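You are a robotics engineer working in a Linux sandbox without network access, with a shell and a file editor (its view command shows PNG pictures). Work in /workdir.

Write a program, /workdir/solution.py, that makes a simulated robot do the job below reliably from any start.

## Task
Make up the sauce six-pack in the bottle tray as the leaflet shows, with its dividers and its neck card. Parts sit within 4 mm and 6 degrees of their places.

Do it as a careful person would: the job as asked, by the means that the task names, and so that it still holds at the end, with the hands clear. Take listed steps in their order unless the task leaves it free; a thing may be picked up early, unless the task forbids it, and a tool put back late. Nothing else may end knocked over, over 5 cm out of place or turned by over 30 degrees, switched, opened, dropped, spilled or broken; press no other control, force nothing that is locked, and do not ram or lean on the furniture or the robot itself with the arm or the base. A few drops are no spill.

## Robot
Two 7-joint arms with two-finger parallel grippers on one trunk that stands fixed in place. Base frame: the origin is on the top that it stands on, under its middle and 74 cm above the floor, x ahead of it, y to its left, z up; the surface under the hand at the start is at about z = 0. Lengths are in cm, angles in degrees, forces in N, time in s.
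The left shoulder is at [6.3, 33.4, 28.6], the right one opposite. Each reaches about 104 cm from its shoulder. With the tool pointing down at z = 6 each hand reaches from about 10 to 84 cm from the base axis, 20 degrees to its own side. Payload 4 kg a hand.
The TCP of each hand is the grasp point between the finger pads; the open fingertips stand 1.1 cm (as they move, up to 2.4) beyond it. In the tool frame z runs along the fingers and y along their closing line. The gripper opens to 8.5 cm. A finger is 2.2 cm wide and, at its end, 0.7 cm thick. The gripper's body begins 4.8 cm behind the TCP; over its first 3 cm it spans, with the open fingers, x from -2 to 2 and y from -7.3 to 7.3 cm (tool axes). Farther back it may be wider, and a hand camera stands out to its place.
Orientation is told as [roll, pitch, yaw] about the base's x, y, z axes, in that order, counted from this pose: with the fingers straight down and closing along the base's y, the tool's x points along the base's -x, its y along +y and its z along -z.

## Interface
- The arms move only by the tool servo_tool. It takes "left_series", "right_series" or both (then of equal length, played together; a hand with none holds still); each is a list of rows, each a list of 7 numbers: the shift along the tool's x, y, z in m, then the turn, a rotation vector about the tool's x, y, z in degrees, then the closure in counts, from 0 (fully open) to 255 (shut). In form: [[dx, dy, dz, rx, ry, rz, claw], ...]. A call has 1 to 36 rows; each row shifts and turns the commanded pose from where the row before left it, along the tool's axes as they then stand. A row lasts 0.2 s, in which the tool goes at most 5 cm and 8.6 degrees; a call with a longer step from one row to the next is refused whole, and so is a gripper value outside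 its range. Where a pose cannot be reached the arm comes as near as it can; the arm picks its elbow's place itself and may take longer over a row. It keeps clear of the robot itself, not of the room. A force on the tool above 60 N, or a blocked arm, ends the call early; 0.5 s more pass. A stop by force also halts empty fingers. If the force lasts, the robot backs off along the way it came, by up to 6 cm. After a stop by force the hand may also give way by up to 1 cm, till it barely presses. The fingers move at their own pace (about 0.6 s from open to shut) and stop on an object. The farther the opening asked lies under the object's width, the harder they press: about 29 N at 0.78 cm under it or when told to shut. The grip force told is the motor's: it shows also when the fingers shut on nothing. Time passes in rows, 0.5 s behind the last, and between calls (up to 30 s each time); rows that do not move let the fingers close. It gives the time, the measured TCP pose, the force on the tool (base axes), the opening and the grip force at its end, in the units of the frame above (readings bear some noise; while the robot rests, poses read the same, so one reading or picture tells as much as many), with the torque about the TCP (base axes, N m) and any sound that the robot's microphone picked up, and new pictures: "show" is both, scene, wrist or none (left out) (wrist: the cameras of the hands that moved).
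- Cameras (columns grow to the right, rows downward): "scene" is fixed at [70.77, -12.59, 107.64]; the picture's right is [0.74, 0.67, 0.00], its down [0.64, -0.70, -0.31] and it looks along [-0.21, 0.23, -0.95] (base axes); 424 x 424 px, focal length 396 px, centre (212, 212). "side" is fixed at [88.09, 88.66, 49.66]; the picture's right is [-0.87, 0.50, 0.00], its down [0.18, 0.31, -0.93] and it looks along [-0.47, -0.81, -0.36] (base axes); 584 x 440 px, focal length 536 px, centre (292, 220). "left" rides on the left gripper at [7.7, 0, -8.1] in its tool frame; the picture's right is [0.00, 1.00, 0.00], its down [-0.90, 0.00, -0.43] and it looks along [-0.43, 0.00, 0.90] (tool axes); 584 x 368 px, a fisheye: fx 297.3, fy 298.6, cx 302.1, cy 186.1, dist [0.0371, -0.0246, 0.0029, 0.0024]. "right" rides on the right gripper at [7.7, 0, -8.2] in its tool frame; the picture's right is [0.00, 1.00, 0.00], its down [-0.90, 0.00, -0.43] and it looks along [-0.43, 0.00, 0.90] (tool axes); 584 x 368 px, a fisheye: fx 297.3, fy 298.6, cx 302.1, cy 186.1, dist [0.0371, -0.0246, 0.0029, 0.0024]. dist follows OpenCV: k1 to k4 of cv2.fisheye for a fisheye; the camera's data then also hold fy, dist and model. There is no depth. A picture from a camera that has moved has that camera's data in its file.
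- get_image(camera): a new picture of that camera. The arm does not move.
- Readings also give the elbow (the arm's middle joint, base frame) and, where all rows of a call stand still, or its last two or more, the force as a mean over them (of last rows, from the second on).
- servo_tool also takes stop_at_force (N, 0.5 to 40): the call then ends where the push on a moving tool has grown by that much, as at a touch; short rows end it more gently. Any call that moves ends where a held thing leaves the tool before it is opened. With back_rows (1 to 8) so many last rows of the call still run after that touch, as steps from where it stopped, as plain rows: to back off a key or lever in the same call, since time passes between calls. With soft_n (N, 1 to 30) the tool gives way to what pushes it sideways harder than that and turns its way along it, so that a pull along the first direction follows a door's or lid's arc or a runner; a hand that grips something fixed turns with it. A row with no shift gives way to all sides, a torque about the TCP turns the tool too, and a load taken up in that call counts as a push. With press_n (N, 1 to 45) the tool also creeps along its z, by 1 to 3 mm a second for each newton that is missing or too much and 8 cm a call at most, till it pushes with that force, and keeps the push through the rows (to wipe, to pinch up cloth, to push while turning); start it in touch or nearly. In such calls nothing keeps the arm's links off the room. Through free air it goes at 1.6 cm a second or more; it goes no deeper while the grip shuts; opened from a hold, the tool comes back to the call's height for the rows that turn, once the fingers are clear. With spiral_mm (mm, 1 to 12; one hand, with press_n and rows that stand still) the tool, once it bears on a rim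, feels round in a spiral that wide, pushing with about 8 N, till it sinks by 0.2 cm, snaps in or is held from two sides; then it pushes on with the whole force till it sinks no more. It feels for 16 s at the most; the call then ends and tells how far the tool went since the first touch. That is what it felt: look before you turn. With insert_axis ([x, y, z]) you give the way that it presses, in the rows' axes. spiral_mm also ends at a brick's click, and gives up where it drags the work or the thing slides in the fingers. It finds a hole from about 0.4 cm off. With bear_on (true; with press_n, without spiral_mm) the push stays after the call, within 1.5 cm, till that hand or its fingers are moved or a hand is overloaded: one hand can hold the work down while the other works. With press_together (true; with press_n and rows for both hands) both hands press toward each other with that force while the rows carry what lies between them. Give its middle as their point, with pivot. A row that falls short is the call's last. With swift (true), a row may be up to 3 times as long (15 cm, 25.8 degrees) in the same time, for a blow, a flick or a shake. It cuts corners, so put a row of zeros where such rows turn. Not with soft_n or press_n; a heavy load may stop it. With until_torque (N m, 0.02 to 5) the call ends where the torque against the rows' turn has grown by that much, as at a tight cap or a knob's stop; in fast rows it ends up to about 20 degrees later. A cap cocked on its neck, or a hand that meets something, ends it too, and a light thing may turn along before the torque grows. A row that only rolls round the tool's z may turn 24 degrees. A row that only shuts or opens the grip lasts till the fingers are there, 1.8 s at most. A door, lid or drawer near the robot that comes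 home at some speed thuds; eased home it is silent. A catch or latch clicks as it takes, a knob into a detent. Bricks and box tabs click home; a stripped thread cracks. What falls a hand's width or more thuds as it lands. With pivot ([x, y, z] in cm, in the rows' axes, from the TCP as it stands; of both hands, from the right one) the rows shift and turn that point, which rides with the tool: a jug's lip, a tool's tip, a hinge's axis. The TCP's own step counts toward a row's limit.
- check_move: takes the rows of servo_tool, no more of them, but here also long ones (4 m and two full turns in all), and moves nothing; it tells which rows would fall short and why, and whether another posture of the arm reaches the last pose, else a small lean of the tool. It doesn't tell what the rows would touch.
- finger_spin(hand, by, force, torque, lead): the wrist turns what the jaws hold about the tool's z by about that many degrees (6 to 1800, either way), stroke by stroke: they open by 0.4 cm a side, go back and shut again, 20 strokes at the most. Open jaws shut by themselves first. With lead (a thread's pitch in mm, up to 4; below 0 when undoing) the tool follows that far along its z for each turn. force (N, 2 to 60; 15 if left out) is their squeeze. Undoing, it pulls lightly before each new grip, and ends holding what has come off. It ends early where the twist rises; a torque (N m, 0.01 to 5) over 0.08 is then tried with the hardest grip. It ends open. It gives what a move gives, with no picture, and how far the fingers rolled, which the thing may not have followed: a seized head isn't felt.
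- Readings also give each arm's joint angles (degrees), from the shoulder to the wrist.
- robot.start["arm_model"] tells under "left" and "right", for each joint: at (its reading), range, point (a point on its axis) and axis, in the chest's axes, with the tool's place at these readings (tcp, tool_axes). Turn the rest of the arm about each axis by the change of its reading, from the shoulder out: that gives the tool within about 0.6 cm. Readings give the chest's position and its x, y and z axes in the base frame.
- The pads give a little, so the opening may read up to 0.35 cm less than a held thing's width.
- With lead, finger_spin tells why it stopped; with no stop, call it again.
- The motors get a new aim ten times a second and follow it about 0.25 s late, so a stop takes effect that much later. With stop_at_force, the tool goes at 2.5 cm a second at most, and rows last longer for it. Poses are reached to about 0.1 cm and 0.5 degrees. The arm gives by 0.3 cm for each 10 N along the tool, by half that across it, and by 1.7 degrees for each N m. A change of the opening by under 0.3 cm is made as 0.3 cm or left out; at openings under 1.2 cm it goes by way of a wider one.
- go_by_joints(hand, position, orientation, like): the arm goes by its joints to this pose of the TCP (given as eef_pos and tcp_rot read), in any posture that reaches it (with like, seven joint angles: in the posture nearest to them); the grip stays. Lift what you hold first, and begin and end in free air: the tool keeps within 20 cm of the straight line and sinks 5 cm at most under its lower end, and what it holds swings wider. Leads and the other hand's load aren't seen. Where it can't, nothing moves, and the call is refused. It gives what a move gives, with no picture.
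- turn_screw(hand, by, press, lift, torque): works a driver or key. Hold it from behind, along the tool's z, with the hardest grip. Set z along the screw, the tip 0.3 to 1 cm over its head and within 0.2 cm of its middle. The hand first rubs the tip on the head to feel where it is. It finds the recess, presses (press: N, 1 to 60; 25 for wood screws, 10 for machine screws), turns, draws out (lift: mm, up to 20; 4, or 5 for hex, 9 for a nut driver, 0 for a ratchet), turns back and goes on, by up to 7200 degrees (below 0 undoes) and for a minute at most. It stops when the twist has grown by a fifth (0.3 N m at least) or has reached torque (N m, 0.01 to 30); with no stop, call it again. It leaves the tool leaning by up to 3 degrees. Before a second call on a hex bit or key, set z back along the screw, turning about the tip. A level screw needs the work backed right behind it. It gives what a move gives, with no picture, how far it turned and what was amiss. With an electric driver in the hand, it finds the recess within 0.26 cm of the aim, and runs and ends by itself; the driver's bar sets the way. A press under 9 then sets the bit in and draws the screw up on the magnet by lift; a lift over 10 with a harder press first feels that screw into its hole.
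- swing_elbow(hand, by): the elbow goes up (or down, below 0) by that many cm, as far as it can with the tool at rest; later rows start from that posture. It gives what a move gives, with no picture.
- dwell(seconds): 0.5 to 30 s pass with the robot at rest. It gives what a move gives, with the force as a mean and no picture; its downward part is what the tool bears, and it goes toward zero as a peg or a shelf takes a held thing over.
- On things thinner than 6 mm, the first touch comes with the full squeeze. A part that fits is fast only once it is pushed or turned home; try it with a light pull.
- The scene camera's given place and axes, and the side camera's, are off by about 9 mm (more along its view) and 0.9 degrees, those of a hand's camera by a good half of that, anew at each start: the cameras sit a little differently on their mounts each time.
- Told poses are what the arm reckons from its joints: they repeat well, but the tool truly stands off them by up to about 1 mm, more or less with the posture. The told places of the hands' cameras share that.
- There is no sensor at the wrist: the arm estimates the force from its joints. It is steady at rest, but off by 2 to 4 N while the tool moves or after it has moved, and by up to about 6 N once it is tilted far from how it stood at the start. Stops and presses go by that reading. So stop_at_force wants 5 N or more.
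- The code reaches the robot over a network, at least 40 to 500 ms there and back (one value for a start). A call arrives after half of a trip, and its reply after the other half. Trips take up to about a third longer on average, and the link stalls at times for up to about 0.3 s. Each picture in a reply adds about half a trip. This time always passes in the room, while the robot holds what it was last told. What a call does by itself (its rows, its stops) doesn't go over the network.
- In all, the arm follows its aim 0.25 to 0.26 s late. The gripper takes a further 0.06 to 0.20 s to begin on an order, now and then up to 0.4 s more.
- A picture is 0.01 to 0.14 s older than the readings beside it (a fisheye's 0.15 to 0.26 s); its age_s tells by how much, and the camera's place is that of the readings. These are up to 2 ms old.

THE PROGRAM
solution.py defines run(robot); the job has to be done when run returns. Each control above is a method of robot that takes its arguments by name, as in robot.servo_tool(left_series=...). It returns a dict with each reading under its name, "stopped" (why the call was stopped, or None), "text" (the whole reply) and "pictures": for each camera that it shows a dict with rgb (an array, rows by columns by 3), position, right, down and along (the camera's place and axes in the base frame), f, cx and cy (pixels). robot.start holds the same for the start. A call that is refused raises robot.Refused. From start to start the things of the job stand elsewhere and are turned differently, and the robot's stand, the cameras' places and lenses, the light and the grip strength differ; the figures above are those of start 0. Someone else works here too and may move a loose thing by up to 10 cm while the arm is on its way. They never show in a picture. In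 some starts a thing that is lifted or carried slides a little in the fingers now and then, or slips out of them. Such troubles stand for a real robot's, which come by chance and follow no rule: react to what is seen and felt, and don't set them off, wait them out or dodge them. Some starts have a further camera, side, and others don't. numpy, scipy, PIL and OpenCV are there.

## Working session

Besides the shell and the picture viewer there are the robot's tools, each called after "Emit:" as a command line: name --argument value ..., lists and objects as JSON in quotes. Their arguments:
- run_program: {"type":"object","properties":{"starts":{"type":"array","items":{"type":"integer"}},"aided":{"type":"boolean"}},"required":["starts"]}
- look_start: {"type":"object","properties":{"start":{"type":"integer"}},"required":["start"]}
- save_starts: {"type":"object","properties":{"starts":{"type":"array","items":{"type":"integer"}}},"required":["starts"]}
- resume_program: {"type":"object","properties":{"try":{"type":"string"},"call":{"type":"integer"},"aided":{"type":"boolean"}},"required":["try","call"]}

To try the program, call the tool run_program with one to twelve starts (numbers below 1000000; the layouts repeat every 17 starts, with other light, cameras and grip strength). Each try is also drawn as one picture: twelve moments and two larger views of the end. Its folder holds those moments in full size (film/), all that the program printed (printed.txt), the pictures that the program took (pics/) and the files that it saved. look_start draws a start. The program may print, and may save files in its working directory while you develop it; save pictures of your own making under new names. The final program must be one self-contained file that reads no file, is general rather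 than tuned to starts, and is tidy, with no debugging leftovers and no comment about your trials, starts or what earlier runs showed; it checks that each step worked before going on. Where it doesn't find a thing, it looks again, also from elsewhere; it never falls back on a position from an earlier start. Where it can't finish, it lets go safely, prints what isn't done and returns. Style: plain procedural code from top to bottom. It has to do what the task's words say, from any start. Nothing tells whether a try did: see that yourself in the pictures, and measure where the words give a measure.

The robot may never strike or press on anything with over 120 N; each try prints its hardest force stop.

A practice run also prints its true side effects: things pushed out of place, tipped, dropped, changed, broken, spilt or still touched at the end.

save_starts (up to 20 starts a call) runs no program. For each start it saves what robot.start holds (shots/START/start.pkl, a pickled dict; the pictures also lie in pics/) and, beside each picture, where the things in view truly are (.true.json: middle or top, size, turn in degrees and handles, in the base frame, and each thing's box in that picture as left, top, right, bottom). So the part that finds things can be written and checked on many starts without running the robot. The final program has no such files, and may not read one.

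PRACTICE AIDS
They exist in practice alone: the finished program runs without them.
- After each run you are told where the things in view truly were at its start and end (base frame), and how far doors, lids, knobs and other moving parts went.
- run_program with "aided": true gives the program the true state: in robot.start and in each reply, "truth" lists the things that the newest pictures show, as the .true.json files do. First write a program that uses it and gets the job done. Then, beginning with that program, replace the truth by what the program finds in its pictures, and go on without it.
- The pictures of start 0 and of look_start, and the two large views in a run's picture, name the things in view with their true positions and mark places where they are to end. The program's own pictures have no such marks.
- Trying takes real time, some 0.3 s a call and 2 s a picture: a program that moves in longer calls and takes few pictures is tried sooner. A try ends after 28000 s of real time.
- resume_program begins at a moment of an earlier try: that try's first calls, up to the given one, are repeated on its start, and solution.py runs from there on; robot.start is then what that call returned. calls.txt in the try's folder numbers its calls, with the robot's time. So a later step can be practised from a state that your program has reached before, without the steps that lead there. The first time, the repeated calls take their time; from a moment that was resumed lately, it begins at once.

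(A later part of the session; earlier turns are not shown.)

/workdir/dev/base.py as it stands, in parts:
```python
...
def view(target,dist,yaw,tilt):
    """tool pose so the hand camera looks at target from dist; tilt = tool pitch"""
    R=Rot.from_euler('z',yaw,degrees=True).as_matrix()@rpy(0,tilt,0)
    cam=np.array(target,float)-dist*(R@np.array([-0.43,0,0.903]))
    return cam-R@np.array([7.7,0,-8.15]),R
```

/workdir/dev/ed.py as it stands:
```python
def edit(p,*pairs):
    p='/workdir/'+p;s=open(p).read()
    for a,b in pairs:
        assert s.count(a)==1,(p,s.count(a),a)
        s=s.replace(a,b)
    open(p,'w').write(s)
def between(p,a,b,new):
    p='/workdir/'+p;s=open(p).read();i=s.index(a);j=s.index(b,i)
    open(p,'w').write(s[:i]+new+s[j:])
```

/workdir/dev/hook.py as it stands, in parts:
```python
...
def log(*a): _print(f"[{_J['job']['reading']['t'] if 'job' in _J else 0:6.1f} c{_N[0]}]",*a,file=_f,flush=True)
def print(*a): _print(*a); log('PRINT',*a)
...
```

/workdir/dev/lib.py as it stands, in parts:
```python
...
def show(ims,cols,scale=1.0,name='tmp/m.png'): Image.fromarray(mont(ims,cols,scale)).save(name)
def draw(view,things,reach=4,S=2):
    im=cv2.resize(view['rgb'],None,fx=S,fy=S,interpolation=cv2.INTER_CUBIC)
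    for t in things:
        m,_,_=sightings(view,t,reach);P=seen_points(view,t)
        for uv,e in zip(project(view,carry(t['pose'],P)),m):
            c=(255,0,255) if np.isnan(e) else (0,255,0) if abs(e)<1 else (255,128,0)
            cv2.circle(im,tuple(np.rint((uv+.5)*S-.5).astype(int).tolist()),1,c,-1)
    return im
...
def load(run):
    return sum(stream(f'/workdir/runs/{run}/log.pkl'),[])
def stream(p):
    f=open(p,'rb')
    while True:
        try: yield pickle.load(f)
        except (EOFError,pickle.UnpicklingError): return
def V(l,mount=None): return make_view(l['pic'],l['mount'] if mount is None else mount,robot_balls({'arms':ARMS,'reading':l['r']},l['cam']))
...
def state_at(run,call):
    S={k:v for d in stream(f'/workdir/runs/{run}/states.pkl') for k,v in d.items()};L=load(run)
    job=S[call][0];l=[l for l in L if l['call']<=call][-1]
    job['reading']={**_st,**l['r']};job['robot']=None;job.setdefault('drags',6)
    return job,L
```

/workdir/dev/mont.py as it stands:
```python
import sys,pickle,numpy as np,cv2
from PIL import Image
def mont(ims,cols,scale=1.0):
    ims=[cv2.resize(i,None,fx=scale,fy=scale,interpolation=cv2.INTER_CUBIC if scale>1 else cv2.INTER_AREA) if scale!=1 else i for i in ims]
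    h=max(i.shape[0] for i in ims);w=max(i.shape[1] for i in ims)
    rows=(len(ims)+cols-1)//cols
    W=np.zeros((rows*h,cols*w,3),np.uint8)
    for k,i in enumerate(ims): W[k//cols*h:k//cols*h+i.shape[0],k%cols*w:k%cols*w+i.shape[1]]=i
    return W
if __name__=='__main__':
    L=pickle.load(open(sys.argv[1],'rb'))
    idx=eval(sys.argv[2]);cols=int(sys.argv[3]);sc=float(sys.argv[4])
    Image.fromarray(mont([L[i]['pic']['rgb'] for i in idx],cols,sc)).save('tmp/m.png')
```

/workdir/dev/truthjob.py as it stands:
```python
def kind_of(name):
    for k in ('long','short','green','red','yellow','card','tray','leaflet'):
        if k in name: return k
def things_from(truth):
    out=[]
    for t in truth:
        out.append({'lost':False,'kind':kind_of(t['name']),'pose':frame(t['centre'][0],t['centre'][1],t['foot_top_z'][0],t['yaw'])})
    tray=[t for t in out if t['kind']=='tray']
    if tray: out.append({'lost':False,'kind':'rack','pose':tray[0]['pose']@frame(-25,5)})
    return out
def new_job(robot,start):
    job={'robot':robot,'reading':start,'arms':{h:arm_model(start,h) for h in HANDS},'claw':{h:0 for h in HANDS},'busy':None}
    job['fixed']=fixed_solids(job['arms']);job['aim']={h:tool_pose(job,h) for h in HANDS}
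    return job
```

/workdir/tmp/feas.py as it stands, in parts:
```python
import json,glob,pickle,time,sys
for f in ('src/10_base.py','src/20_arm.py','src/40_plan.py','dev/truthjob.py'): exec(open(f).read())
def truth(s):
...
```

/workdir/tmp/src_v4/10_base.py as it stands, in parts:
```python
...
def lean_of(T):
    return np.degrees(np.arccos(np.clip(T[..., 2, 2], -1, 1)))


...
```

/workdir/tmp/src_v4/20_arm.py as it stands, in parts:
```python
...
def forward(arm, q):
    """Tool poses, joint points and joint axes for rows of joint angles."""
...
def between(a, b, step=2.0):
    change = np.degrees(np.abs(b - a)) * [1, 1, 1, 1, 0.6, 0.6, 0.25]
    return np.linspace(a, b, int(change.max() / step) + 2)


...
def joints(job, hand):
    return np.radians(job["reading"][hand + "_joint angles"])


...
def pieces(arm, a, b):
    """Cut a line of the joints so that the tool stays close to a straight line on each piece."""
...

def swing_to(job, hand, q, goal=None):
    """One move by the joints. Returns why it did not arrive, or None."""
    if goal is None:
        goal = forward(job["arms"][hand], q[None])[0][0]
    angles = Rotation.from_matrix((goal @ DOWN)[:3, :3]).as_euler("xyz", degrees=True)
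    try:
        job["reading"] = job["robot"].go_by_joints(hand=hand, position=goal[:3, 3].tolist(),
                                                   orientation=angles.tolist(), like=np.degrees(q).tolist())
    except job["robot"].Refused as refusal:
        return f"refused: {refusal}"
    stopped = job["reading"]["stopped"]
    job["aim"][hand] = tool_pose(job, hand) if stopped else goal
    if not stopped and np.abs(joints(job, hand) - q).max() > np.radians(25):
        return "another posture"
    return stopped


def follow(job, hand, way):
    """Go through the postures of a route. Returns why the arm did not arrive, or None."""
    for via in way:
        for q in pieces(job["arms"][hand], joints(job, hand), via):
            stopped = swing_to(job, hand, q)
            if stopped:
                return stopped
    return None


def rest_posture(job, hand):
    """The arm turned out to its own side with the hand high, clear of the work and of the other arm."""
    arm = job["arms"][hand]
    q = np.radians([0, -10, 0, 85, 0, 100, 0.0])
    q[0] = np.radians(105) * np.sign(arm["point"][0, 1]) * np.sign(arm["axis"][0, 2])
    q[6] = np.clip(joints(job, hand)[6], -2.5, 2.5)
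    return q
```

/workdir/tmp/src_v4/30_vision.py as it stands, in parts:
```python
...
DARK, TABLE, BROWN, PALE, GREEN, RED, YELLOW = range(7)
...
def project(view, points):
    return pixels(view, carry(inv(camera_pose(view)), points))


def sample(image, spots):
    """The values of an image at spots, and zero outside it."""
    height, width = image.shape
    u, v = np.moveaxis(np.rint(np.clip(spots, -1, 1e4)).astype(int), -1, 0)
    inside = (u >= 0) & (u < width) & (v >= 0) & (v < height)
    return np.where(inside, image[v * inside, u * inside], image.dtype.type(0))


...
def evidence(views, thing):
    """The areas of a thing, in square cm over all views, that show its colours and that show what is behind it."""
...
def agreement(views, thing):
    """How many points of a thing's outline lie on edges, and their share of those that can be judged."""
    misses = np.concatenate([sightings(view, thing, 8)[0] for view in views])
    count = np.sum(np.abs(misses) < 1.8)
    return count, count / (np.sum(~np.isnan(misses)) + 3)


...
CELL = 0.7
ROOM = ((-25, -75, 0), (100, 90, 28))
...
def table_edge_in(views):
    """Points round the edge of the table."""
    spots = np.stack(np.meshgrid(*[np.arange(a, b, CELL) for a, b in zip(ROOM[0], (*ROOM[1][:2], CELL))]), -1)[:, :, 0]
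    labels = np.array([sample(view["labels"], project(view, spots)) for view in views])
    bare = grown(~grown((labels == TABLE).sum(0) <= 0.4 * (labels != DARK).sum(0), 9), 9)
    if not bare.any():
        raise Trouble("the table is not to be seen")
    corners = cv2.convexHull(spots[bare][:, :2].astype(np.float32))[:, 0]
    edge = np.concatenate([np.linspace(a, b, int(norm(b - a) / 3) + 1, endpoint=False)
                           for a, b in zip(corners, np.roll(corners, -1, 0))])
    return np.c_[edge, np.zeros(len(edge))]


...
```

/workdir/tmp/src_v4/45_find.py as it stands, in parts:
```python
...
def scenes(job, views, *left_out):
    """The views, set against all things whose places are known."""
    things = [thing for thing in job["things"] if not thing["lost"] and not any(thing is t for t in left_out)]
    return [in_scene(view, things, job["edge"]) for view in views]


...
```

```bash
cd /workdir && export OMP_NUM_THREADS=1; python - <<'E'
import sys;sys.path.insert(0,'dev')
from ed import *
edit('src/20_arm.py',('''    except job["robot"].Refused as refusal:
        return f"refused: {refusal}"
''','''    except job["robot"].Refused:
        return "refused"
'''),('''def swing_to(job, hand, q, goal=None):
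    """One move by the joints. Returns why it did not arrive, or None."""
    if goal is None:
        goal = forward(job["arms"][hand], q[None])[0][0]
''','''def swing_to(job, hand, q):
    """One move by the joints. Returns why it did not arrive, or None."""
    goal = forward(job["arms"][hand], q[None])[0][0]
'''))
between('src/20_arm.py','def follow(job, hand, way):','def rest_posture','''def follow(job, hand, way):
    """Go through the postures of a route, halving a move that is refused. Returns why it did not arrive, or None."""
    for via in way:
        ahead = pieces(job["arms"][hand], joints(job, hand), via)
        while ahead:
            stopped = swing_to(job, hand, ahead[0])
            if stopped == "refused" and np.abs(ahead[0] - joints(job, hand)).max() > np.radians(10):
                ahead.insert(0, (joints(job, hand) + ahead[0]) / 2)
            elif stopped:
                return stopped
            else:
                del ahead[0]
    return None


''')
E
grep -n "swing_to" src/*.py; grep -n "locate ->\|find_again" runs/016_start205/log.txt | cut -c1-170 | head -20; python - <<'E'
exec(open('dev/lib.py').read())
L=load('016_start205');job,_=state_at('016_start205',139)
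part=[t for t in job['things'] if t['kind']=='short' and lean_of(t['pose'])>45][0];print(part['pose'])
ls=[l for l in L if 128<l['call']<=139]
ims=[]
for l in ls:
    v=V(l);s=scenes(job,[v],part)[0]
    im=draw(s,[part],4,1);cv2.polylines(im,[project(v,job['edge']).astype(np.int32)],True,(255,255,0),1)
    print(l['call'],l['cam'],evidence([s],part),agreement([s],part));ims.append(cv2.resize(im,(584,368)))
show(ims,3)
E
```

```text
src/20_arm.py:345:def swing_to(job, hand, q):
src/20_arm.py:366:            stopped = swing_to(job, hand, ahead[0])
43:[ 225.7 c101] find_again short LOST at [24.74 -3.48  3.5 ] yaw 44.9 lean 0 err [-0.26  1.22  1.3 ] dyaw -0.1 tilt 90
67:[ 243.2 c111] locate -> (True, [30, 31, 32, 33, 34, 35]) (2.8s)
68:[ 243.2 c111] find_again -> short at [25.03 -4.7   2.28] yaw 44.9 lean 90 err [0.03 0.   0.08] dyaw -0.1 tilt 90 (6.1s)
74:[ 432.5 c129] find_again short LOST at [ 10.08 -10.17   2.27] yaw 44.7 lean 89 err [ -4.82  -0.67 -15.73] dyaw -1.3 tilt 86
98:[ 453.5 c139] locate -> (True, [40, 41, 42, 43, 44, 45]) (2.3s)
99:[ 453.5 c139] find_again -> short at [-14.48 -35.38   0.15] yaw 29.3 lean 90 err [-20.18 -20.58 -29.05] dyaw 89.3 tilt 87 (4.8s)
105:[ 503.4 c156] find_again short LOST at [-10.63 -30.78   0.15] yaw 29.3 lean 90 err [-38.43 -24.28  -3.35] dyaw -15.7 tilt 7
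130:[ 533.2 c167] locate -> (True, [50, 51, 52, 53, 54, 55]) (3.1s)
131:[ 533.2 c167] find_again -> short at [-16.78 -29.87   0.15] yaw -45.0 lean 90 err [-44.58 -23.37  -3.35] dyaw -90.0 tilt 7 (7.5s)
139:[ 600.4 c186] find_again short LOST at [-17.23 -29.45   0.11] yaw -45.3 lean 90 err [-45.03 -22.95  -3.39] dyaw 89.7 tilt 7
163:[ 666.0 c197] locate -> (True, [60, 61, 62, 63, 64, 65]) (2.9s)
164:[ 666.0 c197] find_again -> short at [-14.45 -35.62   0.15] yaw 28.8 lean 90 err [-42.25 -29.12  -3.35] dyaw -16.2 tilt 7 (44.6s)
170:[ 705.0 c211] find_again short LOST at [-10.59 -31.03   0.15] yaw 28.8 lean 90 err [-38.39 -24.53  -3.35] dyaw -16.2 tilt 7
195:[ 733.1 c223] locate -> (True, [70, 71, 72, 73, 74, 75]) (2.9s)
196:[ 733.1 c223] find_again -> short at [-16.64 -30.     0.15] yaw -45.0 lean 90 err [-44.44 -23.5   -3.35] dyaw -90.0 tilt 7 (7.0s)
204:[ 794.8 c240] find_again short LOST at [-17.05 -29.6    0.12] yaw -44.9 lean 90 err [-44.85 -23.1   -3.38] dyaw -89.9 tilt 7
226:[ 819.0 c250] locate -> (True, [80, 81, 82, 83, 84, 85]) (3.6s)
227:[ 819.0 c250] find_again -> short at [-18.44 -28.3    0.15] yaw -44.9 lean 90 err [-46.24 -21.8   -3.35] dyaw -89.9 tilt 7 (6.3s)
235:[ 875.3 c267] find_again short LOST at [-18.57 -28.07   0.14] yaw -44.9 lean 90 err [-46.37 -21.57  -3.36] dyaw -89.9 tilt 7
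257:[ 902.2 c279] locate -> (True, [90, 91, 92, 93, 94, 95]) (3.0s)
[[  0.87  -0.     0.49 -15.9 ]
 [  0.49   0.    -0.87 -32.85]
 [  0.     1.     0.     0.15]
 [  0.     0.     0.     1.  ]]
131 left (41.36076736450195, 0.0) (np.int64(26), np.float64(0.7428571428571429))
133 left (0.0, 0.0) (np.int64(9), np.float64(0.75))
135 left (56.99079132080078, 0.0) (np.int64(20), np.float64(0.6896551724137931))
137 left (0.0, 0.0) (np.int64(0), np.float64(0.0))
138 scene (0.0, 0.0) (np.int64(0), np.float64(0.0))
139 side (12.240072250366211, 0.0) (np.int64(15), np.float64(0.75))
```

View /workdir/tmp/m.png

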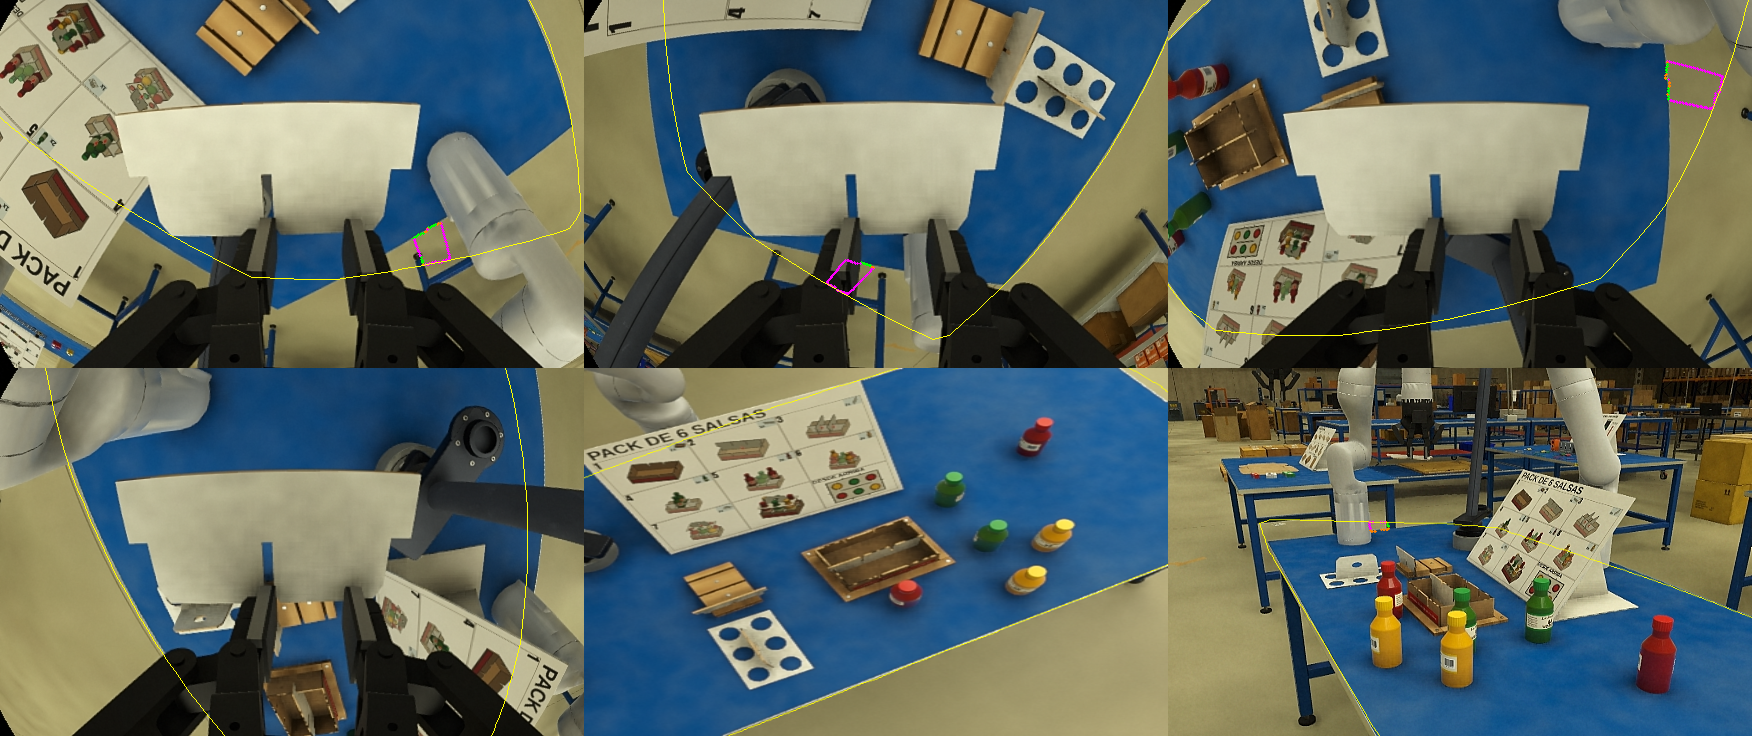

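```bash
cd /workdir && export OMP_NUM_THREADS=1; cat > tmp/n.py <<'E'
exec(open('dev/lib.py').read())
ims=[]
for run in sorted(glob.glob('runs/016_*')+glob.glob('runs/013_start10[0-5]')):
    try: L=[l for d,_ in zip(stream(run+'/log.pkl'),range(14)) for l in d][:14]
    except Exception: continue
    n=[i for i,l in enumerate(L) if l['cam']=='scene'][1]
    n+=L[n+1]['cam']=='side'
    views=[V(l,np.zeros(6)) for l in L[:n+1]]
    spots = np.stack(np.meshgrid(*[np.arange(a, b, CELL) for a, b in zip(ROOM[0], (*ROOM[1][:2], CELL))]), -1)[:, :, 0]
    labels = np.array([sample(view["labels"], project(view, spots)) for view in views])
    t,s=(labels==TABLE).sum(0),(labels!=DARK).sum(0)
    im=np.dstack([np.minimum(s-t,4)*60,np.minimum(t,2)*60,(t>.4*s)*255]).astype(np.uint8)
    e=table_edge_in(views)
    cv2.polylines(im,[((e[:,:2]-ROOM[0][:2])/CELL).astype(np.int32)],True,(255,255,0),1)
    im=cv2.resize(im,None,fx=1.5,fy=1.5);cv2.putText(im,run[-3:],(4,16),0,.6,(255,255,255),2);ims.append(im)
show(ims,6)
E
python tmp/n.py
```

```text
(no output)
```

View /workdir/tmp/m.png

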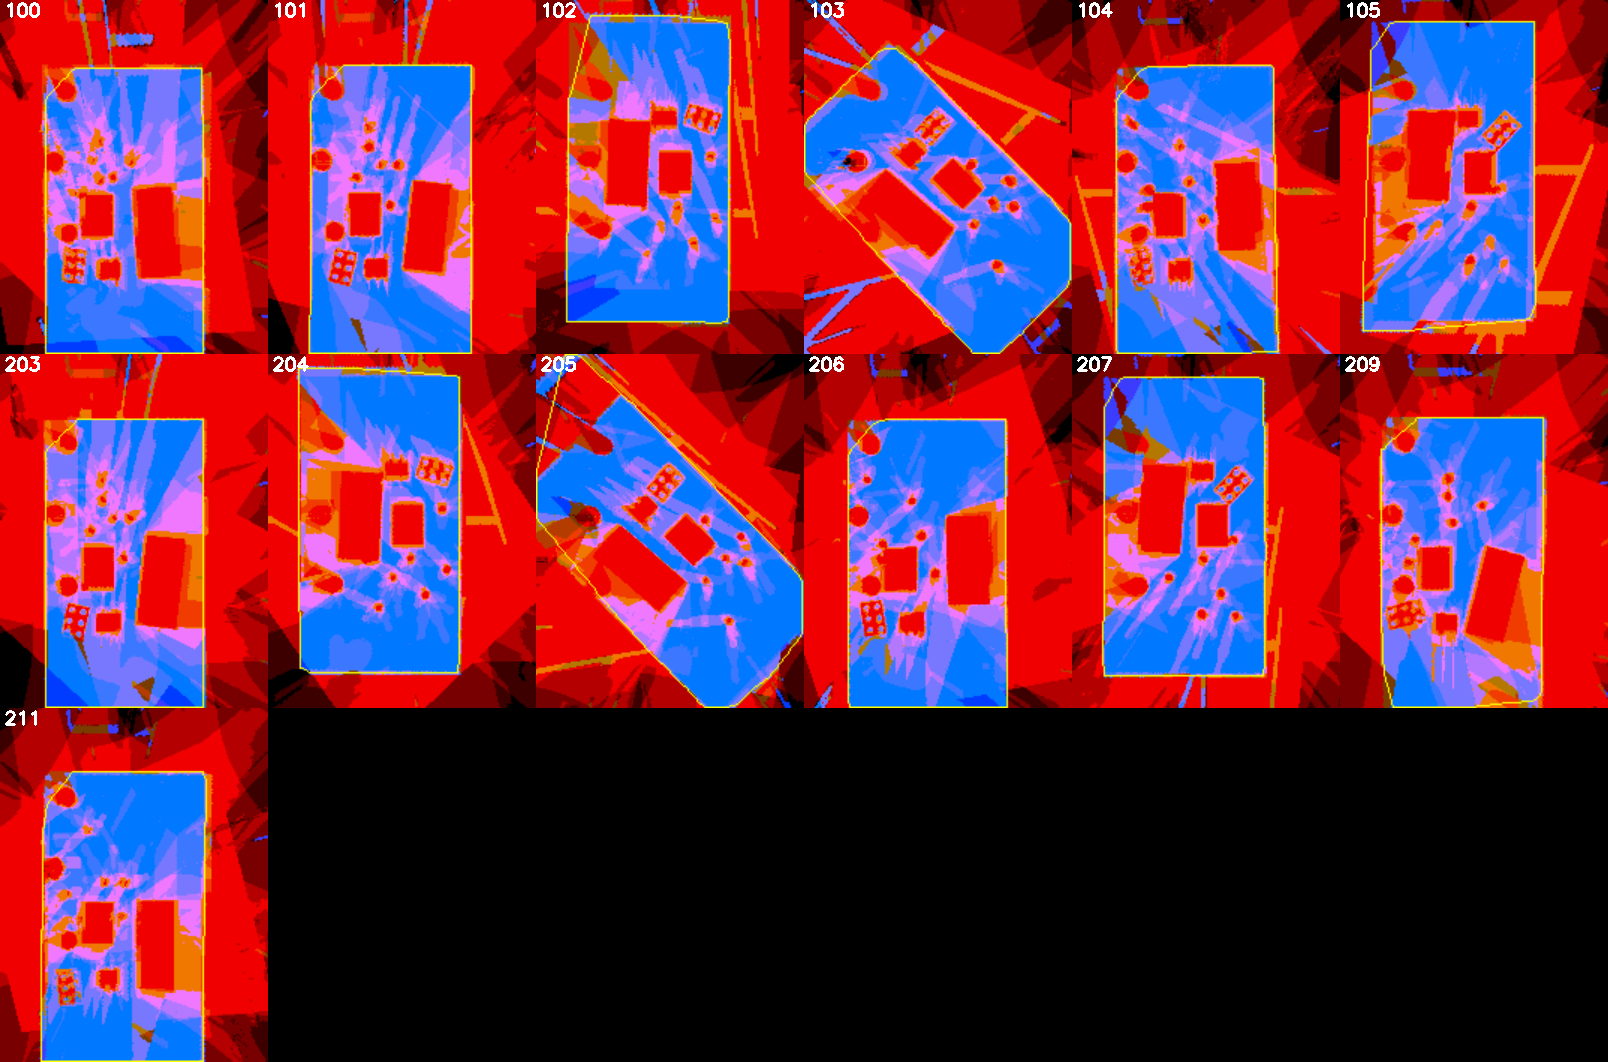

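```bash
cd /workdir && export OMP_NUM_THREADS=1; python - <<'E'
import sys;sys.path.insert(0,'dev')
from ed import *
edit('src/30_vision.py',('''    corners = cv2.convexHull(spots[bare][:, :2].astype(np.float32))[:, 0]
''','''    patches = cv2.connectedComponents(bare.astype(np.uint8))[1][bare]
    sizes = np.bincount(patches)
    corners = cv2.convexHull(spots[bare][sizes[patches] > 0.1 * sizes.max(), :2].astype(np.float32))[:, 0]
'''))
E
python tmp/n.py; awk '/c643/{f=1} f' runs/016_start206/log.txt | grep -v "fitted \[[0-9]*, [0-9]*, [0-9]*" | cut -c1-210 | head -70
```

```text
[1675.5 c643] INJECT card 0.69 [24.5  40.68 21.22]
[1678.8 c645] PRINT Trouble: INJECT 645.
[1678.8 c645] free_hands 
[1686.2 c650] find_again card LOST at [21.78 41.02 17.51] yaw 170.3 lean 3 err [ 0.28  0.72 13.01] dyaw 0.3 tilt 11
[1708.9 c660] locate -> (True, [182, 183, 184, 185, 186, 187]) (2.1s)
[1708.9 c660] find_again -> card at [21.5  40.35  4.59] yaw 170.7 lean 10 err [0.   0.05 0.09] dyaw 0.7 tilt 11 (3.0s)
[1708.9 c660] plan_step ======== card
[1708.9 c660] plan_step -> left cost 5.5 grip 0.3,3.0 lean 30 to [19.98 24.95  9.3 ] lean 0 | card at [21.5  40.35  4.59] yaw 170.7 lean 10 err [0.   0.05 0.09] dyaw 0.7 tilt 11 (0.9s)
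[1721.4 c665]     fitted [188] card at [21.57 40.3   4.61] yaw 170.4 lean 11 err [0.07 0.   0.11] dyaw 0.4 tilt 11 281 0.95
[1721.4 c665] approach -> (True, 'card at [21.57 40.3   4.61] yaw 170.4 lean 11 err [0.07 0.   0.11] dyaw 0.4 tilt 11') (0.5s)
[1733.5 c669] take -> 0.28 (0.0s)
[1738.7 c672]     fitted [191] tray at [19.95 24.96  2.6 ] yaw 90.1 lean 0 err [ 0.05 -0.04 -0.4 ] dyaw 0.1 tilt 4 55 0.92
[1738.7 c672]     fitted [191] card at [19.93 25.   19.9 ] yaw 90.2 lean 0 err [-0.07  0.    0.  ] dyaw 0.2 tilt 0 272 0.84
[1738.7 c672] aim_at_tray -> [-0.05 -0.03 -0.09 -0.2   0.16  0.11] (0.2s)
[1741.4 c674]   stopped servo_tool stopped in row 2 (left hand): the force on the tool changed by as much as was asked; the commanded pose now lies on the row's line, as far along as th
[1747.6 c677]   stopped servo_tool stopped in row 1 (left hand): the force on the tool changed by as much as was asked; the commanded pose now lies on the row's line, as far along as th
[1752.0 c680]   stopped servo_tool stopped in row 1 (left hand): the force on the tool changed by as much as was asked; the commanded pose now lies on the row's line, as far along as th
[1756.4 c683]   stopped servo_tool stopped in row 1 (left hand): the force on the tool changed by as much as was asked; the commanded pose now lies on the row's line, as far along as th
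[1760.7 c686]   stopped servo_tool stopped in row 1 (left hand): the force on the tool changed by as much as was asked; the commanded pose now lies on the row's line, as far along as th
[1764.9 c689]   stopped servo_tool stopped in row 1 (left hand): the force on the tool changed by as much as was asked; the commanded pose now lies on the row's line, as far along as th
[1769.0 c692]   stopped servo_tool stopped in row 1 (left hand): the force on the tool changed by as much as was asked; the commanded pose now lies on the row's line, as far along as th
[1772.1 c693] lower -> (False, array([-2.1 ,  0.02, -4.78, -0.22,  0.14, -0.31]), [-0.6, 0.8, -0.1]) (0.1s)
[1773.3 c694] PRINT Trouble: the neck card does not go down into its place.
[1773.3 c694] free_hands 
[1774.9 c695] put_back 
[1781.5 c699]   stopped servo_tool stopped in row 3 (left hand): the force on the tool changed by as much as was asked; the commanded pose now lies on the row's line, as far along as th
[1785.8 c699] lower -> (True, array([-0.07, -0.03, -0.11, -0.06, -0.21,  0.01]), [-0.4, -1.0, 2.6]) (0.0s)
[1791.9 c703] find_again card LOST at [21.57 40.3   4.61] yaw 170.4 lean 11 err [-0.13  0.    0.11] dyaw -0.6 tilt 11
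[1814.5 c713] locate -> (True, [192, 193, 194, 195, 196, 197]) (2.0s)
[1814.5 c713] find_again -> card at [21.62 40.36  4.56] yaw 170.9 lean 10 err [-0.08  0.06  0.06] dyaw -0.1 tilt 11 (2.9s)
[1814.5 c713] plan_step ======== card
[1814.5 c713] plan_step -> left cost 5.4 grip 0.3,3.0 lean 20 to [19.98 24.95  9.3 ] lean 0 | card at [21.62 40.36  4.56] yaw 170.9 lean 10 err [-0.08  0.06  0.06] dyaw -0.1 tilt 11 (0.5s)
[1826.8 c718]     fitted [198] card at [21.67 40.31  4.61] yaw 170.7 lean 10 err [-0.03  0.01  0.11] dyaw -0.3 tilt 11 301 0.97
[1826.8 c718] approach -> (True, 'card at [21.67 40.31  4.61] yaw 170.7 lean 10 err [-0.03  0.01  0.11] dyaw -0.3 tilt 11') (0.4s)
[1838.7 c722] take -> 0.28 (0.0s)
[1844.4 c725]     fitted [201] tray at [19.96 24.95  2.6 ] yaw 90.0 lean 0 err [ 0.06 -0.05 -0.4 ] dyaw 0.0 tilt 4 60 0.92
[1844.4 c725]     fitted [201] card at [19.97 24.84 19.9 ] yaw 89.9 lean 1 err [-0.03 -0.06 -0.  ] dyaw -0.1 tilt 0 299 0.84
[1844.4 c725] aim_at_tray -> [-0.01 -0.01 -0.02 -0.11 -0.23  0.15] (0.2s)
[1846.8 c727]   stopped servo_tool stopped in row 2 (left hand): the force on the tool changed by as much as was asked; the commanded pose now lies on the row's line, as far along as th
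[1851.9 c730]   stopped servo_tool stopped in row 1 (left hand): the force on the tool changed by as much as was asked; the commanded pose now lies on the row's line, as far along as th
[1856.3 c733]   stopped servo_tool stopped in row 1 (left hand): the force on the tool changed by as much as was asked; the commanded pose now lies on the row's line, as far along as th
[1860.7 c736]   stopped servo_tool stopped in row 1 (left hand): the force on the tool changed by as much as was asked; the commanded pose now lies on the row's line, as far along as th
[1865.0 c739]   stopped servo_tool stopped in row 1 (left hand): the force on the tool changed by as much as was asked; the commanded pose now lies on the row's line, as far along as th
[1869.4 c742]   stopped servo_tool stopped in row 1 (left hand): the force on the tool changed by as much as was asked; the commanded pose now lies on the row's line, as far along as th
[1873.6 c745]   stopped servo_tool stopped in row 1 (left hand): the force on the tool changed by as much as was asked; the commanded pose now lies on the row's line, as far along as th
[1876.8 c746] lower -> (False, array([-1.33,  0.06, -5.13, -0.3 ,  0.13,  0.09]), [-1.9, -0.9, 0.1]) (0.1s)
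[1878.0 c747] PRINT Trouble: the neck card does not go down into its place.
[1878.0 c747] free_hands 
[1879.5 c748] put_back 
[1890.3 c752] lower -> (True, array([ 0.01,  0.02, -0.02,  0.06, -0.22, -0.19]), [-1.1, -0.9, 1.7]) (0.0s)
[1896.1 c756] find_again card LOST at [21.67 40.31  4.61] yaw 170.7 lean 10 err [-0.03  0.01  0.11] dyaw -0.3 tilt 11
[1919.0 c766] locate -> (True, [202, 203, 204, 205, 206, 207]) (2.0s)
[1919.0 c766] find_again -> card at [21.65 40.32  4.59] yaw -8.6 lean 10 err [-0.05  0.02  0.09] dyaw 0.4 tilt 11 (2.8s)
[1919.0 c766] plan_step ======== card
[1919.0 c766] plan_step -> left cost 5.4 grip 0.3,3.0 lean 20 to [19.98 24.95  9.3 ] lean 0 | card at [21.65 40.32  4.59] yaw -8.6 lean 10 err [-0.05  0.02  0.09] dyaw 0.4 tilt 11 (0.5s)
[1931.1 c771]     fitted [208] card at [21.67 40.26  4.63] yaw -9.0 lean 10 err [-0.03 -0.04  0.13] dyaw 0.0 tilt 11 288 0.98
[1931.1 c771] approach -> (True, 'card at [21.67 40.26  4.63] yaw -9.0 lean 10 err [-0.03 -0.04  0.13] dyaw 0.0 tilt 11') (0.4s)
[1942.9 c775] take -> 0.28 (0.0s)
[1948.6 c778]     fitted [211] tray at [19.96 24.95  2.6 ] yaw 90.1 lean 0 err [ 0.06  0.05 -0.4 ] dyaw 0.1 tilt 4 60 0.94
[1948.6 c778]     fitted [211] card at [19.91 24.97 19.85] yaw 90.3 lean 0 err [-0.09 -0.03  0.05] dyaw 0.3 tilt 0 291 0.82
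[1948.6 c778] aim_at_tray -> [-0.05 -0.02 -0.1  -0.04 -0.44  0.22] (0.2s)
[1951.0 c780]   stopped servo_tool stopped in row 2 (left hand): the force on the tool changed by as much as was asked; the commanded pose now lies on the row's line, as far along as th
[1956.1 c783]   stopped servo_tool stopped in row 1 (left hand): the force on the tool changed by as much as was asked; the commanded pose now lies on the row's line, as far along as th
[1960.3 c786]   stopped servo_tool stopped in row 1 (left hand): the force on the tool changed by as much as was asked; the commanded pose now lies on the row's line, as far along as th
[1964.6 c789]   stopped servo_tool stopped in row 1 (left hand): the force on the tool changed by as much as was asked; the commanded pose now lies on the row's line, as far along as th
[1968.9 c792]   stopped servo_tool stopped in row 1 (left hand): the force on the tool changed by as much as was asked; the commanded pose now lies on the row's line, as far along as th
[1973.2 c795]   stopped servo_tool stopped in row 1 (left hand): the force on the tool changed by as much as was asked; the commanded pose now lies on the row's line, as far along as th
[1977.4 c798]   stopped servo_tool stopped in row 1 (left hand): the force on the tool changed by as much as was asked; the commanded pose now lies on the row's line, as far along as th
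[1980.4 c799] lower -> (False, array([-1.31,  0.03, -5.11,  0.13,  0.14,  0.02]), [0.2, 0.2, -0.4]) (0.1s)
[1981.7 c800] PRINT Trouble: the neck card does not go down into its place.
```

View /workdir/tmp/m.png

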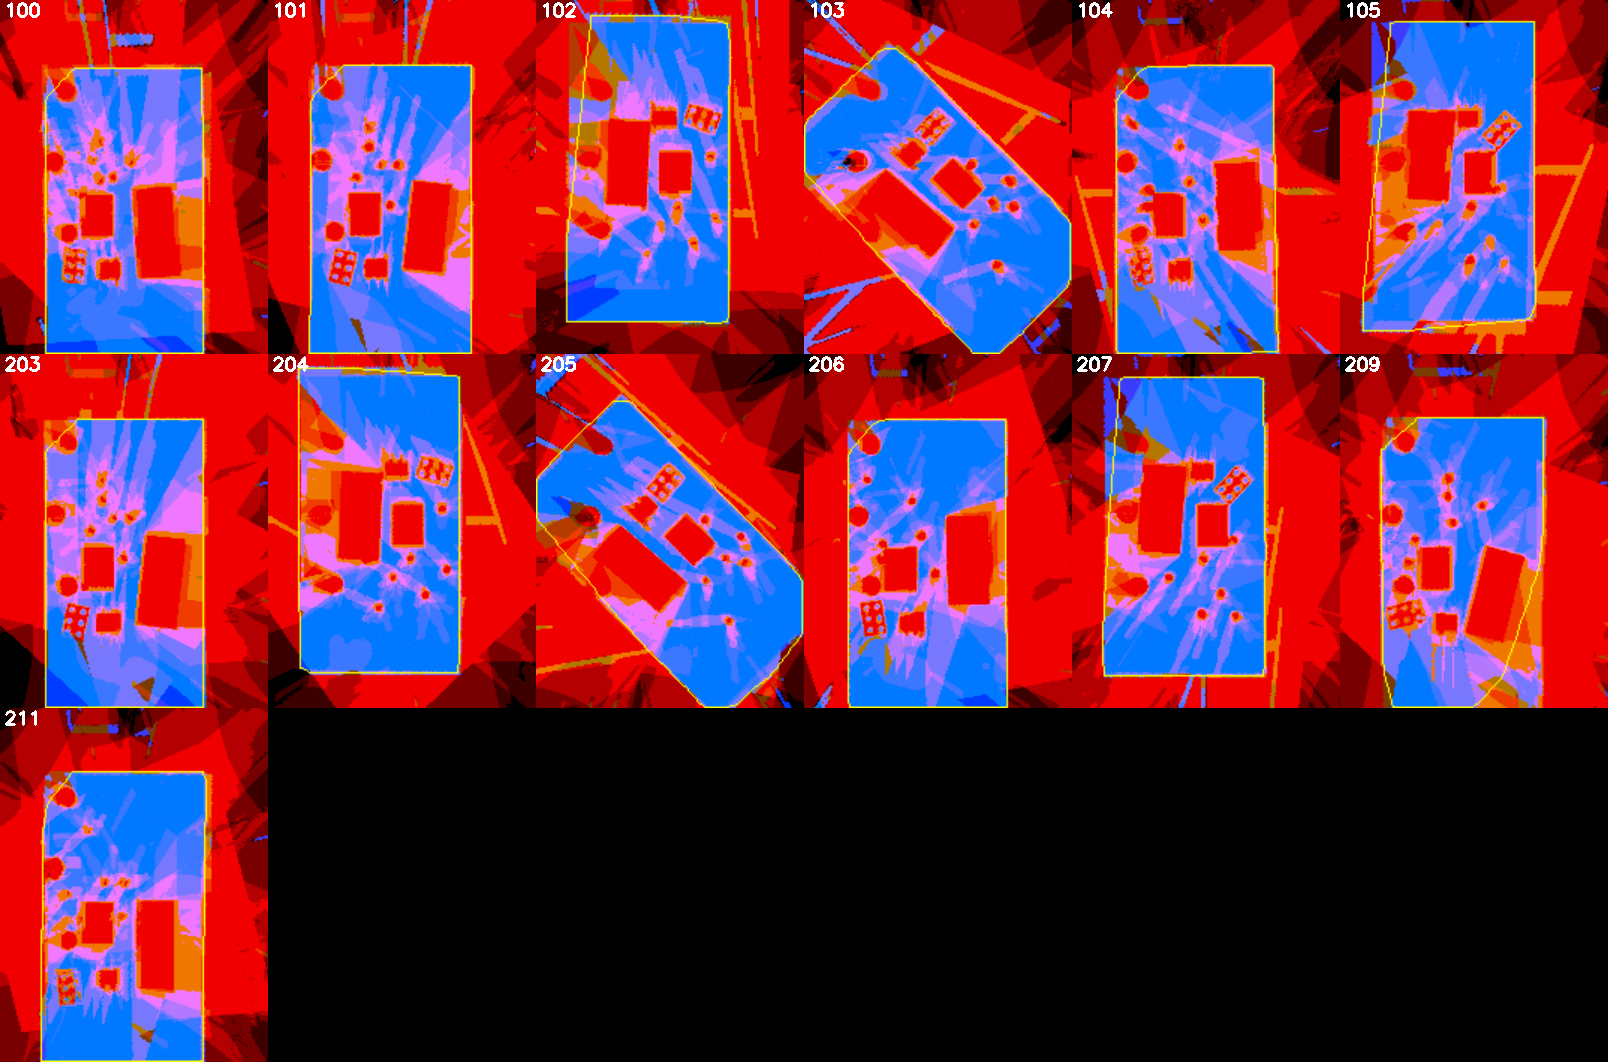

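```bash
cd /workdir && export OMP_NUM_THREADS=1; python - <<'E'
import sys;sys.path.insert(0,'dev')
from ed import *
edit('src/30_vision.py',('''    corners = cv2.convexHull(spots[bare][sizes[patches] > 0.1 * sizes.max(), :2].astype(np.float32))[:, 0]
''','''    corners = cv2.boxPoints(cv2.minAreaRect(spots[bare][sizes[patches] > 0.1 * sizes.max(), :2].astype(np.float32)))
'''))
E
python tmp/n.py; cp tmp/m.png tmp/m2.png; python - <<'E'
exec(open('dev/lib.py').read())
import os
for run in sorted(glob.glob('runs/01[236]_*')):
    last=None
    if not os.path.exists(run+'/log.pkl'): continue
    for d in stream(run+'/log.pkl'):
      for l in d:
        t=[(x['centre'][2],x['tilt']) for x in l['truth'] or [] if 'tray' in x['name']]
        if t and t!=last:
            if last is not None: print(run,l['call'],l['tag'],t,[(x['centre'],x['yaw']) for x in l['truth'] if 'tray' in x['name']])
            last=t
E
awk '/c357\]/{f=1} /c643\]/{f=0} f' runs/016_start206/log.txt | grep -v "fitted\|set_grip\|====" | cut -c1-190 | head -64
```

```text
runs/016_start206 69 find_again [(3.4, 0)] [([18.9, 24.4, 3.4], -97.0)]
runs/016_start206 110 sits_right/sits_right [(3.0, 4)] [([19.8, 25.1, 3.0], -90.0)]
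runs/016_start206 1091 sits_right/sits_right [(2.6, 0)] [([20.1, 24.9, 2.6], -90.0)]
[1013.4 c357] INJECT yellow 0.68 [26.94 29.56 20.54]
[1016.6 c359] PRINT Trouble: INJECT 359.
[1016.6 c359] free_hands 
[1024.1 c364] find_again yellow LOST at [26.94 29.56 14.15] yaw 120.2 lean 0 err [9.14 9.86 6.85] dyaw 0.0 tilt 4
[1050.2 c374] locate -> (True, [104, 105, 106, 107, 108, 109]) (1.8s)
[1050.2 c374] find_again -> yellow at [34.06 20.16  2.3 ] yaw 157.5 lean 90 err [ 0.16 -0.04  0.  ] dyaw 0.0 tilt 90 (3.1s)
[1050.2 c374] plan_step -> right cost 11.5 grip 4.6,7.0 lean 55 to [ 30. -10.   0.] lean 0 | yellow at [34.06 20.16  2.3 ] yaw 157.5 lean 90 err [ 0.16 -0.04  0.  ] dyaw 0.0 tilt 90 (7.9s)
[1079.1 c382] approach -> (True, 'yellow at [33.92 20.18  2.3 ] yaw 158.8 lean 90 err [ 0.02 -0.02  0.  ] dyaw 0.0 tilt 90') (0.7s)
[1088.9 c386] take -> 4.4 (0.0s)
[1102.7 c390] lower -> (True, array([ 0.05,  0.  , -0.01, -0.17, -0.  ,  0.09]), [2.6, -2.4, -0.3]) (0.0s)
[1105.8 c392] plan_step -> right cost 1.5 grip 2.6,5.0 lean 0 to [22.63 30.25  0.3 ] lean 0 | yellow at [ 30.   -10.     6.45] yaw 90.1 lean 0 err [ 0.    0.1  -0.05] dyaw 0.0 tilt 0 (2.1s)
[1114.6 c398] approach -> (True, 'yellow at [ 30.04 -10.13   6.45] yaw 91.4 lean 0 err [ 0.04 -0.03 -0.05] dyaw 0.0 tilt 0') (0.4s)
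[1126.4 c402] take -> 2.52 (0.0s)
[1135.8 c406] aim_at_tray -> [0.04 0.04 0.   0.   0.   0.01] (0.0s)
[1142.5 c408] lower -> (True, array([-0.01,  0.  , -0.3 ,  0.2 , -0.4 , -0.35]), [-0.6, -0.8, 3.1]) (0.0s)
[1146.1 c411]     evidence [15.5  0.1]
[1146.1 c411] sits_right -> (True, 118, 'yellow at [22.63 30.25  6.75] yaw 90.1 lean 0 err [-0.37 -0.05 -0.15] dyaw 0.0 tilt 4') (0.2s)
[1162.0 c417] stray_bottle -> ('green', array([17.33, 24.95]), array([-0.34,  0.28]), 0.44, 'true', [[-0.28, 0.15], [0.02, 0.05], [0.12, -0.05], [0.01, -0.05], [0.11, -0.05], [0.02, -0.05]])
[1169.7 c422] approach -> (True, 'green at [17.42 25.32  6.75] yaw 91.2 lean 0 err [ 0.02  0.12 -0.55] dyaw 0.0 tilt 4') (0.4s)
[1181.1 c426] take -> 2.56 (0.0s)
[1202.6 c436] stray_bottle -> ('yellow', array([22.63, 30.25]), array([-0.16, -0.15]), 0.22, 'true', [[-0.03, -0.01], [-0.03, 0.08], [0.07, -0.01], [-0.04, -0.02], [0.06, -0.01], [-0.03, -0.
[1223.1 c444] approach -> (False, 'yellow at [23.34 30.21  6.75] yaw 85.4 lean 0 err [ 0.34 -0.09 -0.15] dyaw 0.0 tilt 4') (0.6s)
[1223.1 c444] plan_step -> right cost 1.1 grip 2.6,5.0 lean 0 to [22.63 30.25  0.3 ] lean 0 | yellow at [23.34 30.21  6.75] yaw 85.4 lean 0 err [ 0.34 -0.09 -0.15] dyaw 0.0 tilt 4 (0.5s)
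[1236.9 c452] approach -> (False, 'yellow LOST at [23.34 30.21  6.75] yaw 85.4 lean 0 err [ 0.34 -0.09 -0.15] dyaw 0.0 tilt 4') (0.7s)
[1239.7 c454] find_again yellow LOST at [23.34 30.21  6.75] yaw 85.4 lean 0 err [ 0.34 -0.09 -0.15] dyaw 0.0 tilt 4
[1268.0 c464] locate -> (True, [136, 137, 138, 139, 140, 141]) (1.9s)
[1268.0 c464] find_again -> yellow at [22.86 30.46  6.79] yaw -88.6 lean 6 err [-0.14  0.16 -0.11] dyaw 0.0 tilt 4 (3.3s)
[1293.3 c471] stray_bottle -> ('green', array([17.33, 24.95]), array([-0.31,  0.12]), 0.33, 'true', [[-0.03, -0.01], [-0.03, 0.08], [0.07, -0.01], [-0.04, -0.02], [0.06, -0.01], [-0.03, -0.0
[1302.3 c476] approach -> (True, 'green at [17.8  25.14  6.75] yaw 92.1 lean 0 err [ 0.1   0.14 -0.55] dyaw 0.0 tilt 4') (0.5s)
[1313.9 c480] take -> 2.56 (0.0s)
[1334.9 c490] stray_bottle -> ('yellow', array([22.63, 30.25]), array([-0.21, -0.2 ]), 0.29, 'true', [[0.05, 0.07], [-0.05, 0.06], [0.06, -0.03], [-0.06, -0.04], [0.04, -0.03], [-0.04, -0.04
[1345.8 c495] approach -> (False, 'yellow at [23.2  30.72  6.95] yaw -88.5 lean 5 err [0.2  0.42 0.05] dyaw 0.0 tilt 4') (0.4s)
[1345.8 c495] plan_step -> right cost 1.6 grip 2.6,5.0 lean 0 to [22.63 30.25  0.3 ] lean 0 | yellow at [23.2  30.72  6.95] yaw -88.5 lean 5 err [0.2  0.42 0.05] dyaw 0.0 tilt 4 (0.7s)
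[1352.8 c500] approach -> (True, 'yellow at [23.17 30.72  7.27] yaw -87.7 lean 6 err [0.17 0.42 0.37] dyaw 0.0 tilt 4') (0.5s)
[1365.0 c504] take -> 2.6 (0.0s)
[1366.8 c506] aim_at_tray -> [ 0.02  0.05  0.    0.   -0.    0.01] (0.0s)
[1369.4 c508]   stopped servo_tool stopped in row 1 (right hand): the force on the tool changed by as much as was asked; the commanded pose now lies on the row's line, as far along as t
[1374.2 c511]   stopped servo_tool stopped in row 1 (right hand): the force on the tool changed by as much as was asked; the commanded pose now lies on the row's line, as far along as t
[1378.8 c514]   stopped servo_tool stopped in row 1 (right hand): the force on the tool changed by as much as was asked; the commanded pose now lies on the row's line, as far along as t
[1383.4 c517]   stopped servo_tool stopped in row 1 (right hand): the force on the tool changed by as much as was asked; the commanded pose now lies on the row's line, as far along as t
[1388.0 c520]   stopped servo_tool stopped in row 1 (right hand): the force on the tool changed by as much as was asked; the commanded pose now lies on the row's line, as far along as t
[1392.9 c523]   stopped servo_tool stopped in row 1 (right hand): the force on the tool changed by as much as was asked; the commanded pose now lies on the row's line, as far along as t
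[1397.9 c526]   stopped servo_tool stopped in row 1 (right hand): the force on the tool changed by as much as was asked; the commanded pose now lies on the row's line, as far along as t
[1401.5 c527] lower -> (False, array([ 0.45,  0.03, -7.04,  0.  , -0.3 ,  0.15]), [-0.6, 0.8, -2.5]) (0.1s)
[1402.8 c528] PRINT Trouble: the yellow bottle does not go down into its place.
[1402.8 c528] free_hands 
[1404.3 c529] put_back 
[1407.6 c532]   stopped servo_tool stopped in row 2 (right hand): the force on the tool changed by as much as was asked; the commanded pose now lies on the row's line, as far along as t
[1412.9 c535]   stopped servo_tool stopped in row 1 (right hand): the force on the tool changed by as much as was asked; the commanded pose now lies on the row's line, as far along as t
[1417.4 c538]   stopped servo_tool stopped in row 2 (right hand): the force on the tool changed by as much as was asked; the commanded pose now lies on the row's line, as far along as t
[1422.1 c541]   stopped servo_tool stopped in row 1 (right hand): the force on the tool changed by as much as was asked; the commanded pose now lies on the row's line, as far along as t
[1426.8 c544]   stopped servo_tool stopped in row 2 (right hand): the force on the tool changed by as much as was asked; the commanded pose now lies on the row's line, as far along as t
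[1431.4 c547]   stopped servo_tool stopped in row 1 (right hand): the force on the tool changed by as much as was asked; the commanded pose now lies on the row's line, as far along as t
[1436.1 c550]   stopped servo_tool stopped in row 2 (right hand): the force on the tool changed by as much as was asked; the commanded pose now lies on the row's line, as far along as t
[1439.4 c551] lower -> (False, array([ 0.39, -0.06, -6.39, -0.24,  0.08, -0.06]), [0.0, 1.2, -1.8]) (0.1s)
[1445.5 c555] find_again yellow LOST at [23.17 30.72  7.27] yaw -87.7 lean 6 err [ 5.27 11.02 -0.03] dyaw 0.0 tilt 4
[1471.9 c565] locate -> (True, [158, 159, 160, 161, 162, 163]) (1.9s)
[1471.9 c565] find_again -> yellow at [37.24 41.42  2.43] yaw 34.3 lean 92 err [-0.06  0.02  0.13] dyaw 0.0 tilt 90 (3.3s)
[1471.9 c565] plan_step -> left cost 12.9 grip 4.6,7.0 lean 55 to [35. 30.  0.] lean 0 | yellow at [37.24 41.42  2.43] yaw 34.3 lean 92 err [-0.06  0.02  0.13] dyaw 0.0 tilt 90 (5.7s)
[1510.1 c576] approach -> (True, 'yellow at [37.12 41.57  2.43] yaw 35.9 lean 89 err [-0.18  0.17  0.13] dyaw 0.0 tilt 90') (0.7s)
[1519.8 c580] take -> 4.44 (0.0s)
[1529.4 c584]   stopped servo_tool stopped in row 3 (left hand): the force on the tool changed by as much as was asked; the commanded pose now lies on the row's line, as far along as th
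[1533.9 c584] lower -> (True, array([ 0.23, -0.02, -0.14,  0.03,  0.5 , -0.02]), [-1.1, -1.4, -0.2]) (0.0s)
[1537.2 c586] plan_step -> left cost 2.7 grip 2.6,5.0 lean 20 to [22.63 30.25  0.3 ] lean 0 | yellow at [35.   30.    6.45] yaw 90.1 lean 0 err [ 0.   -0.2  -0.05] dyaw 0.0 tilt 0 (0.6s)
```

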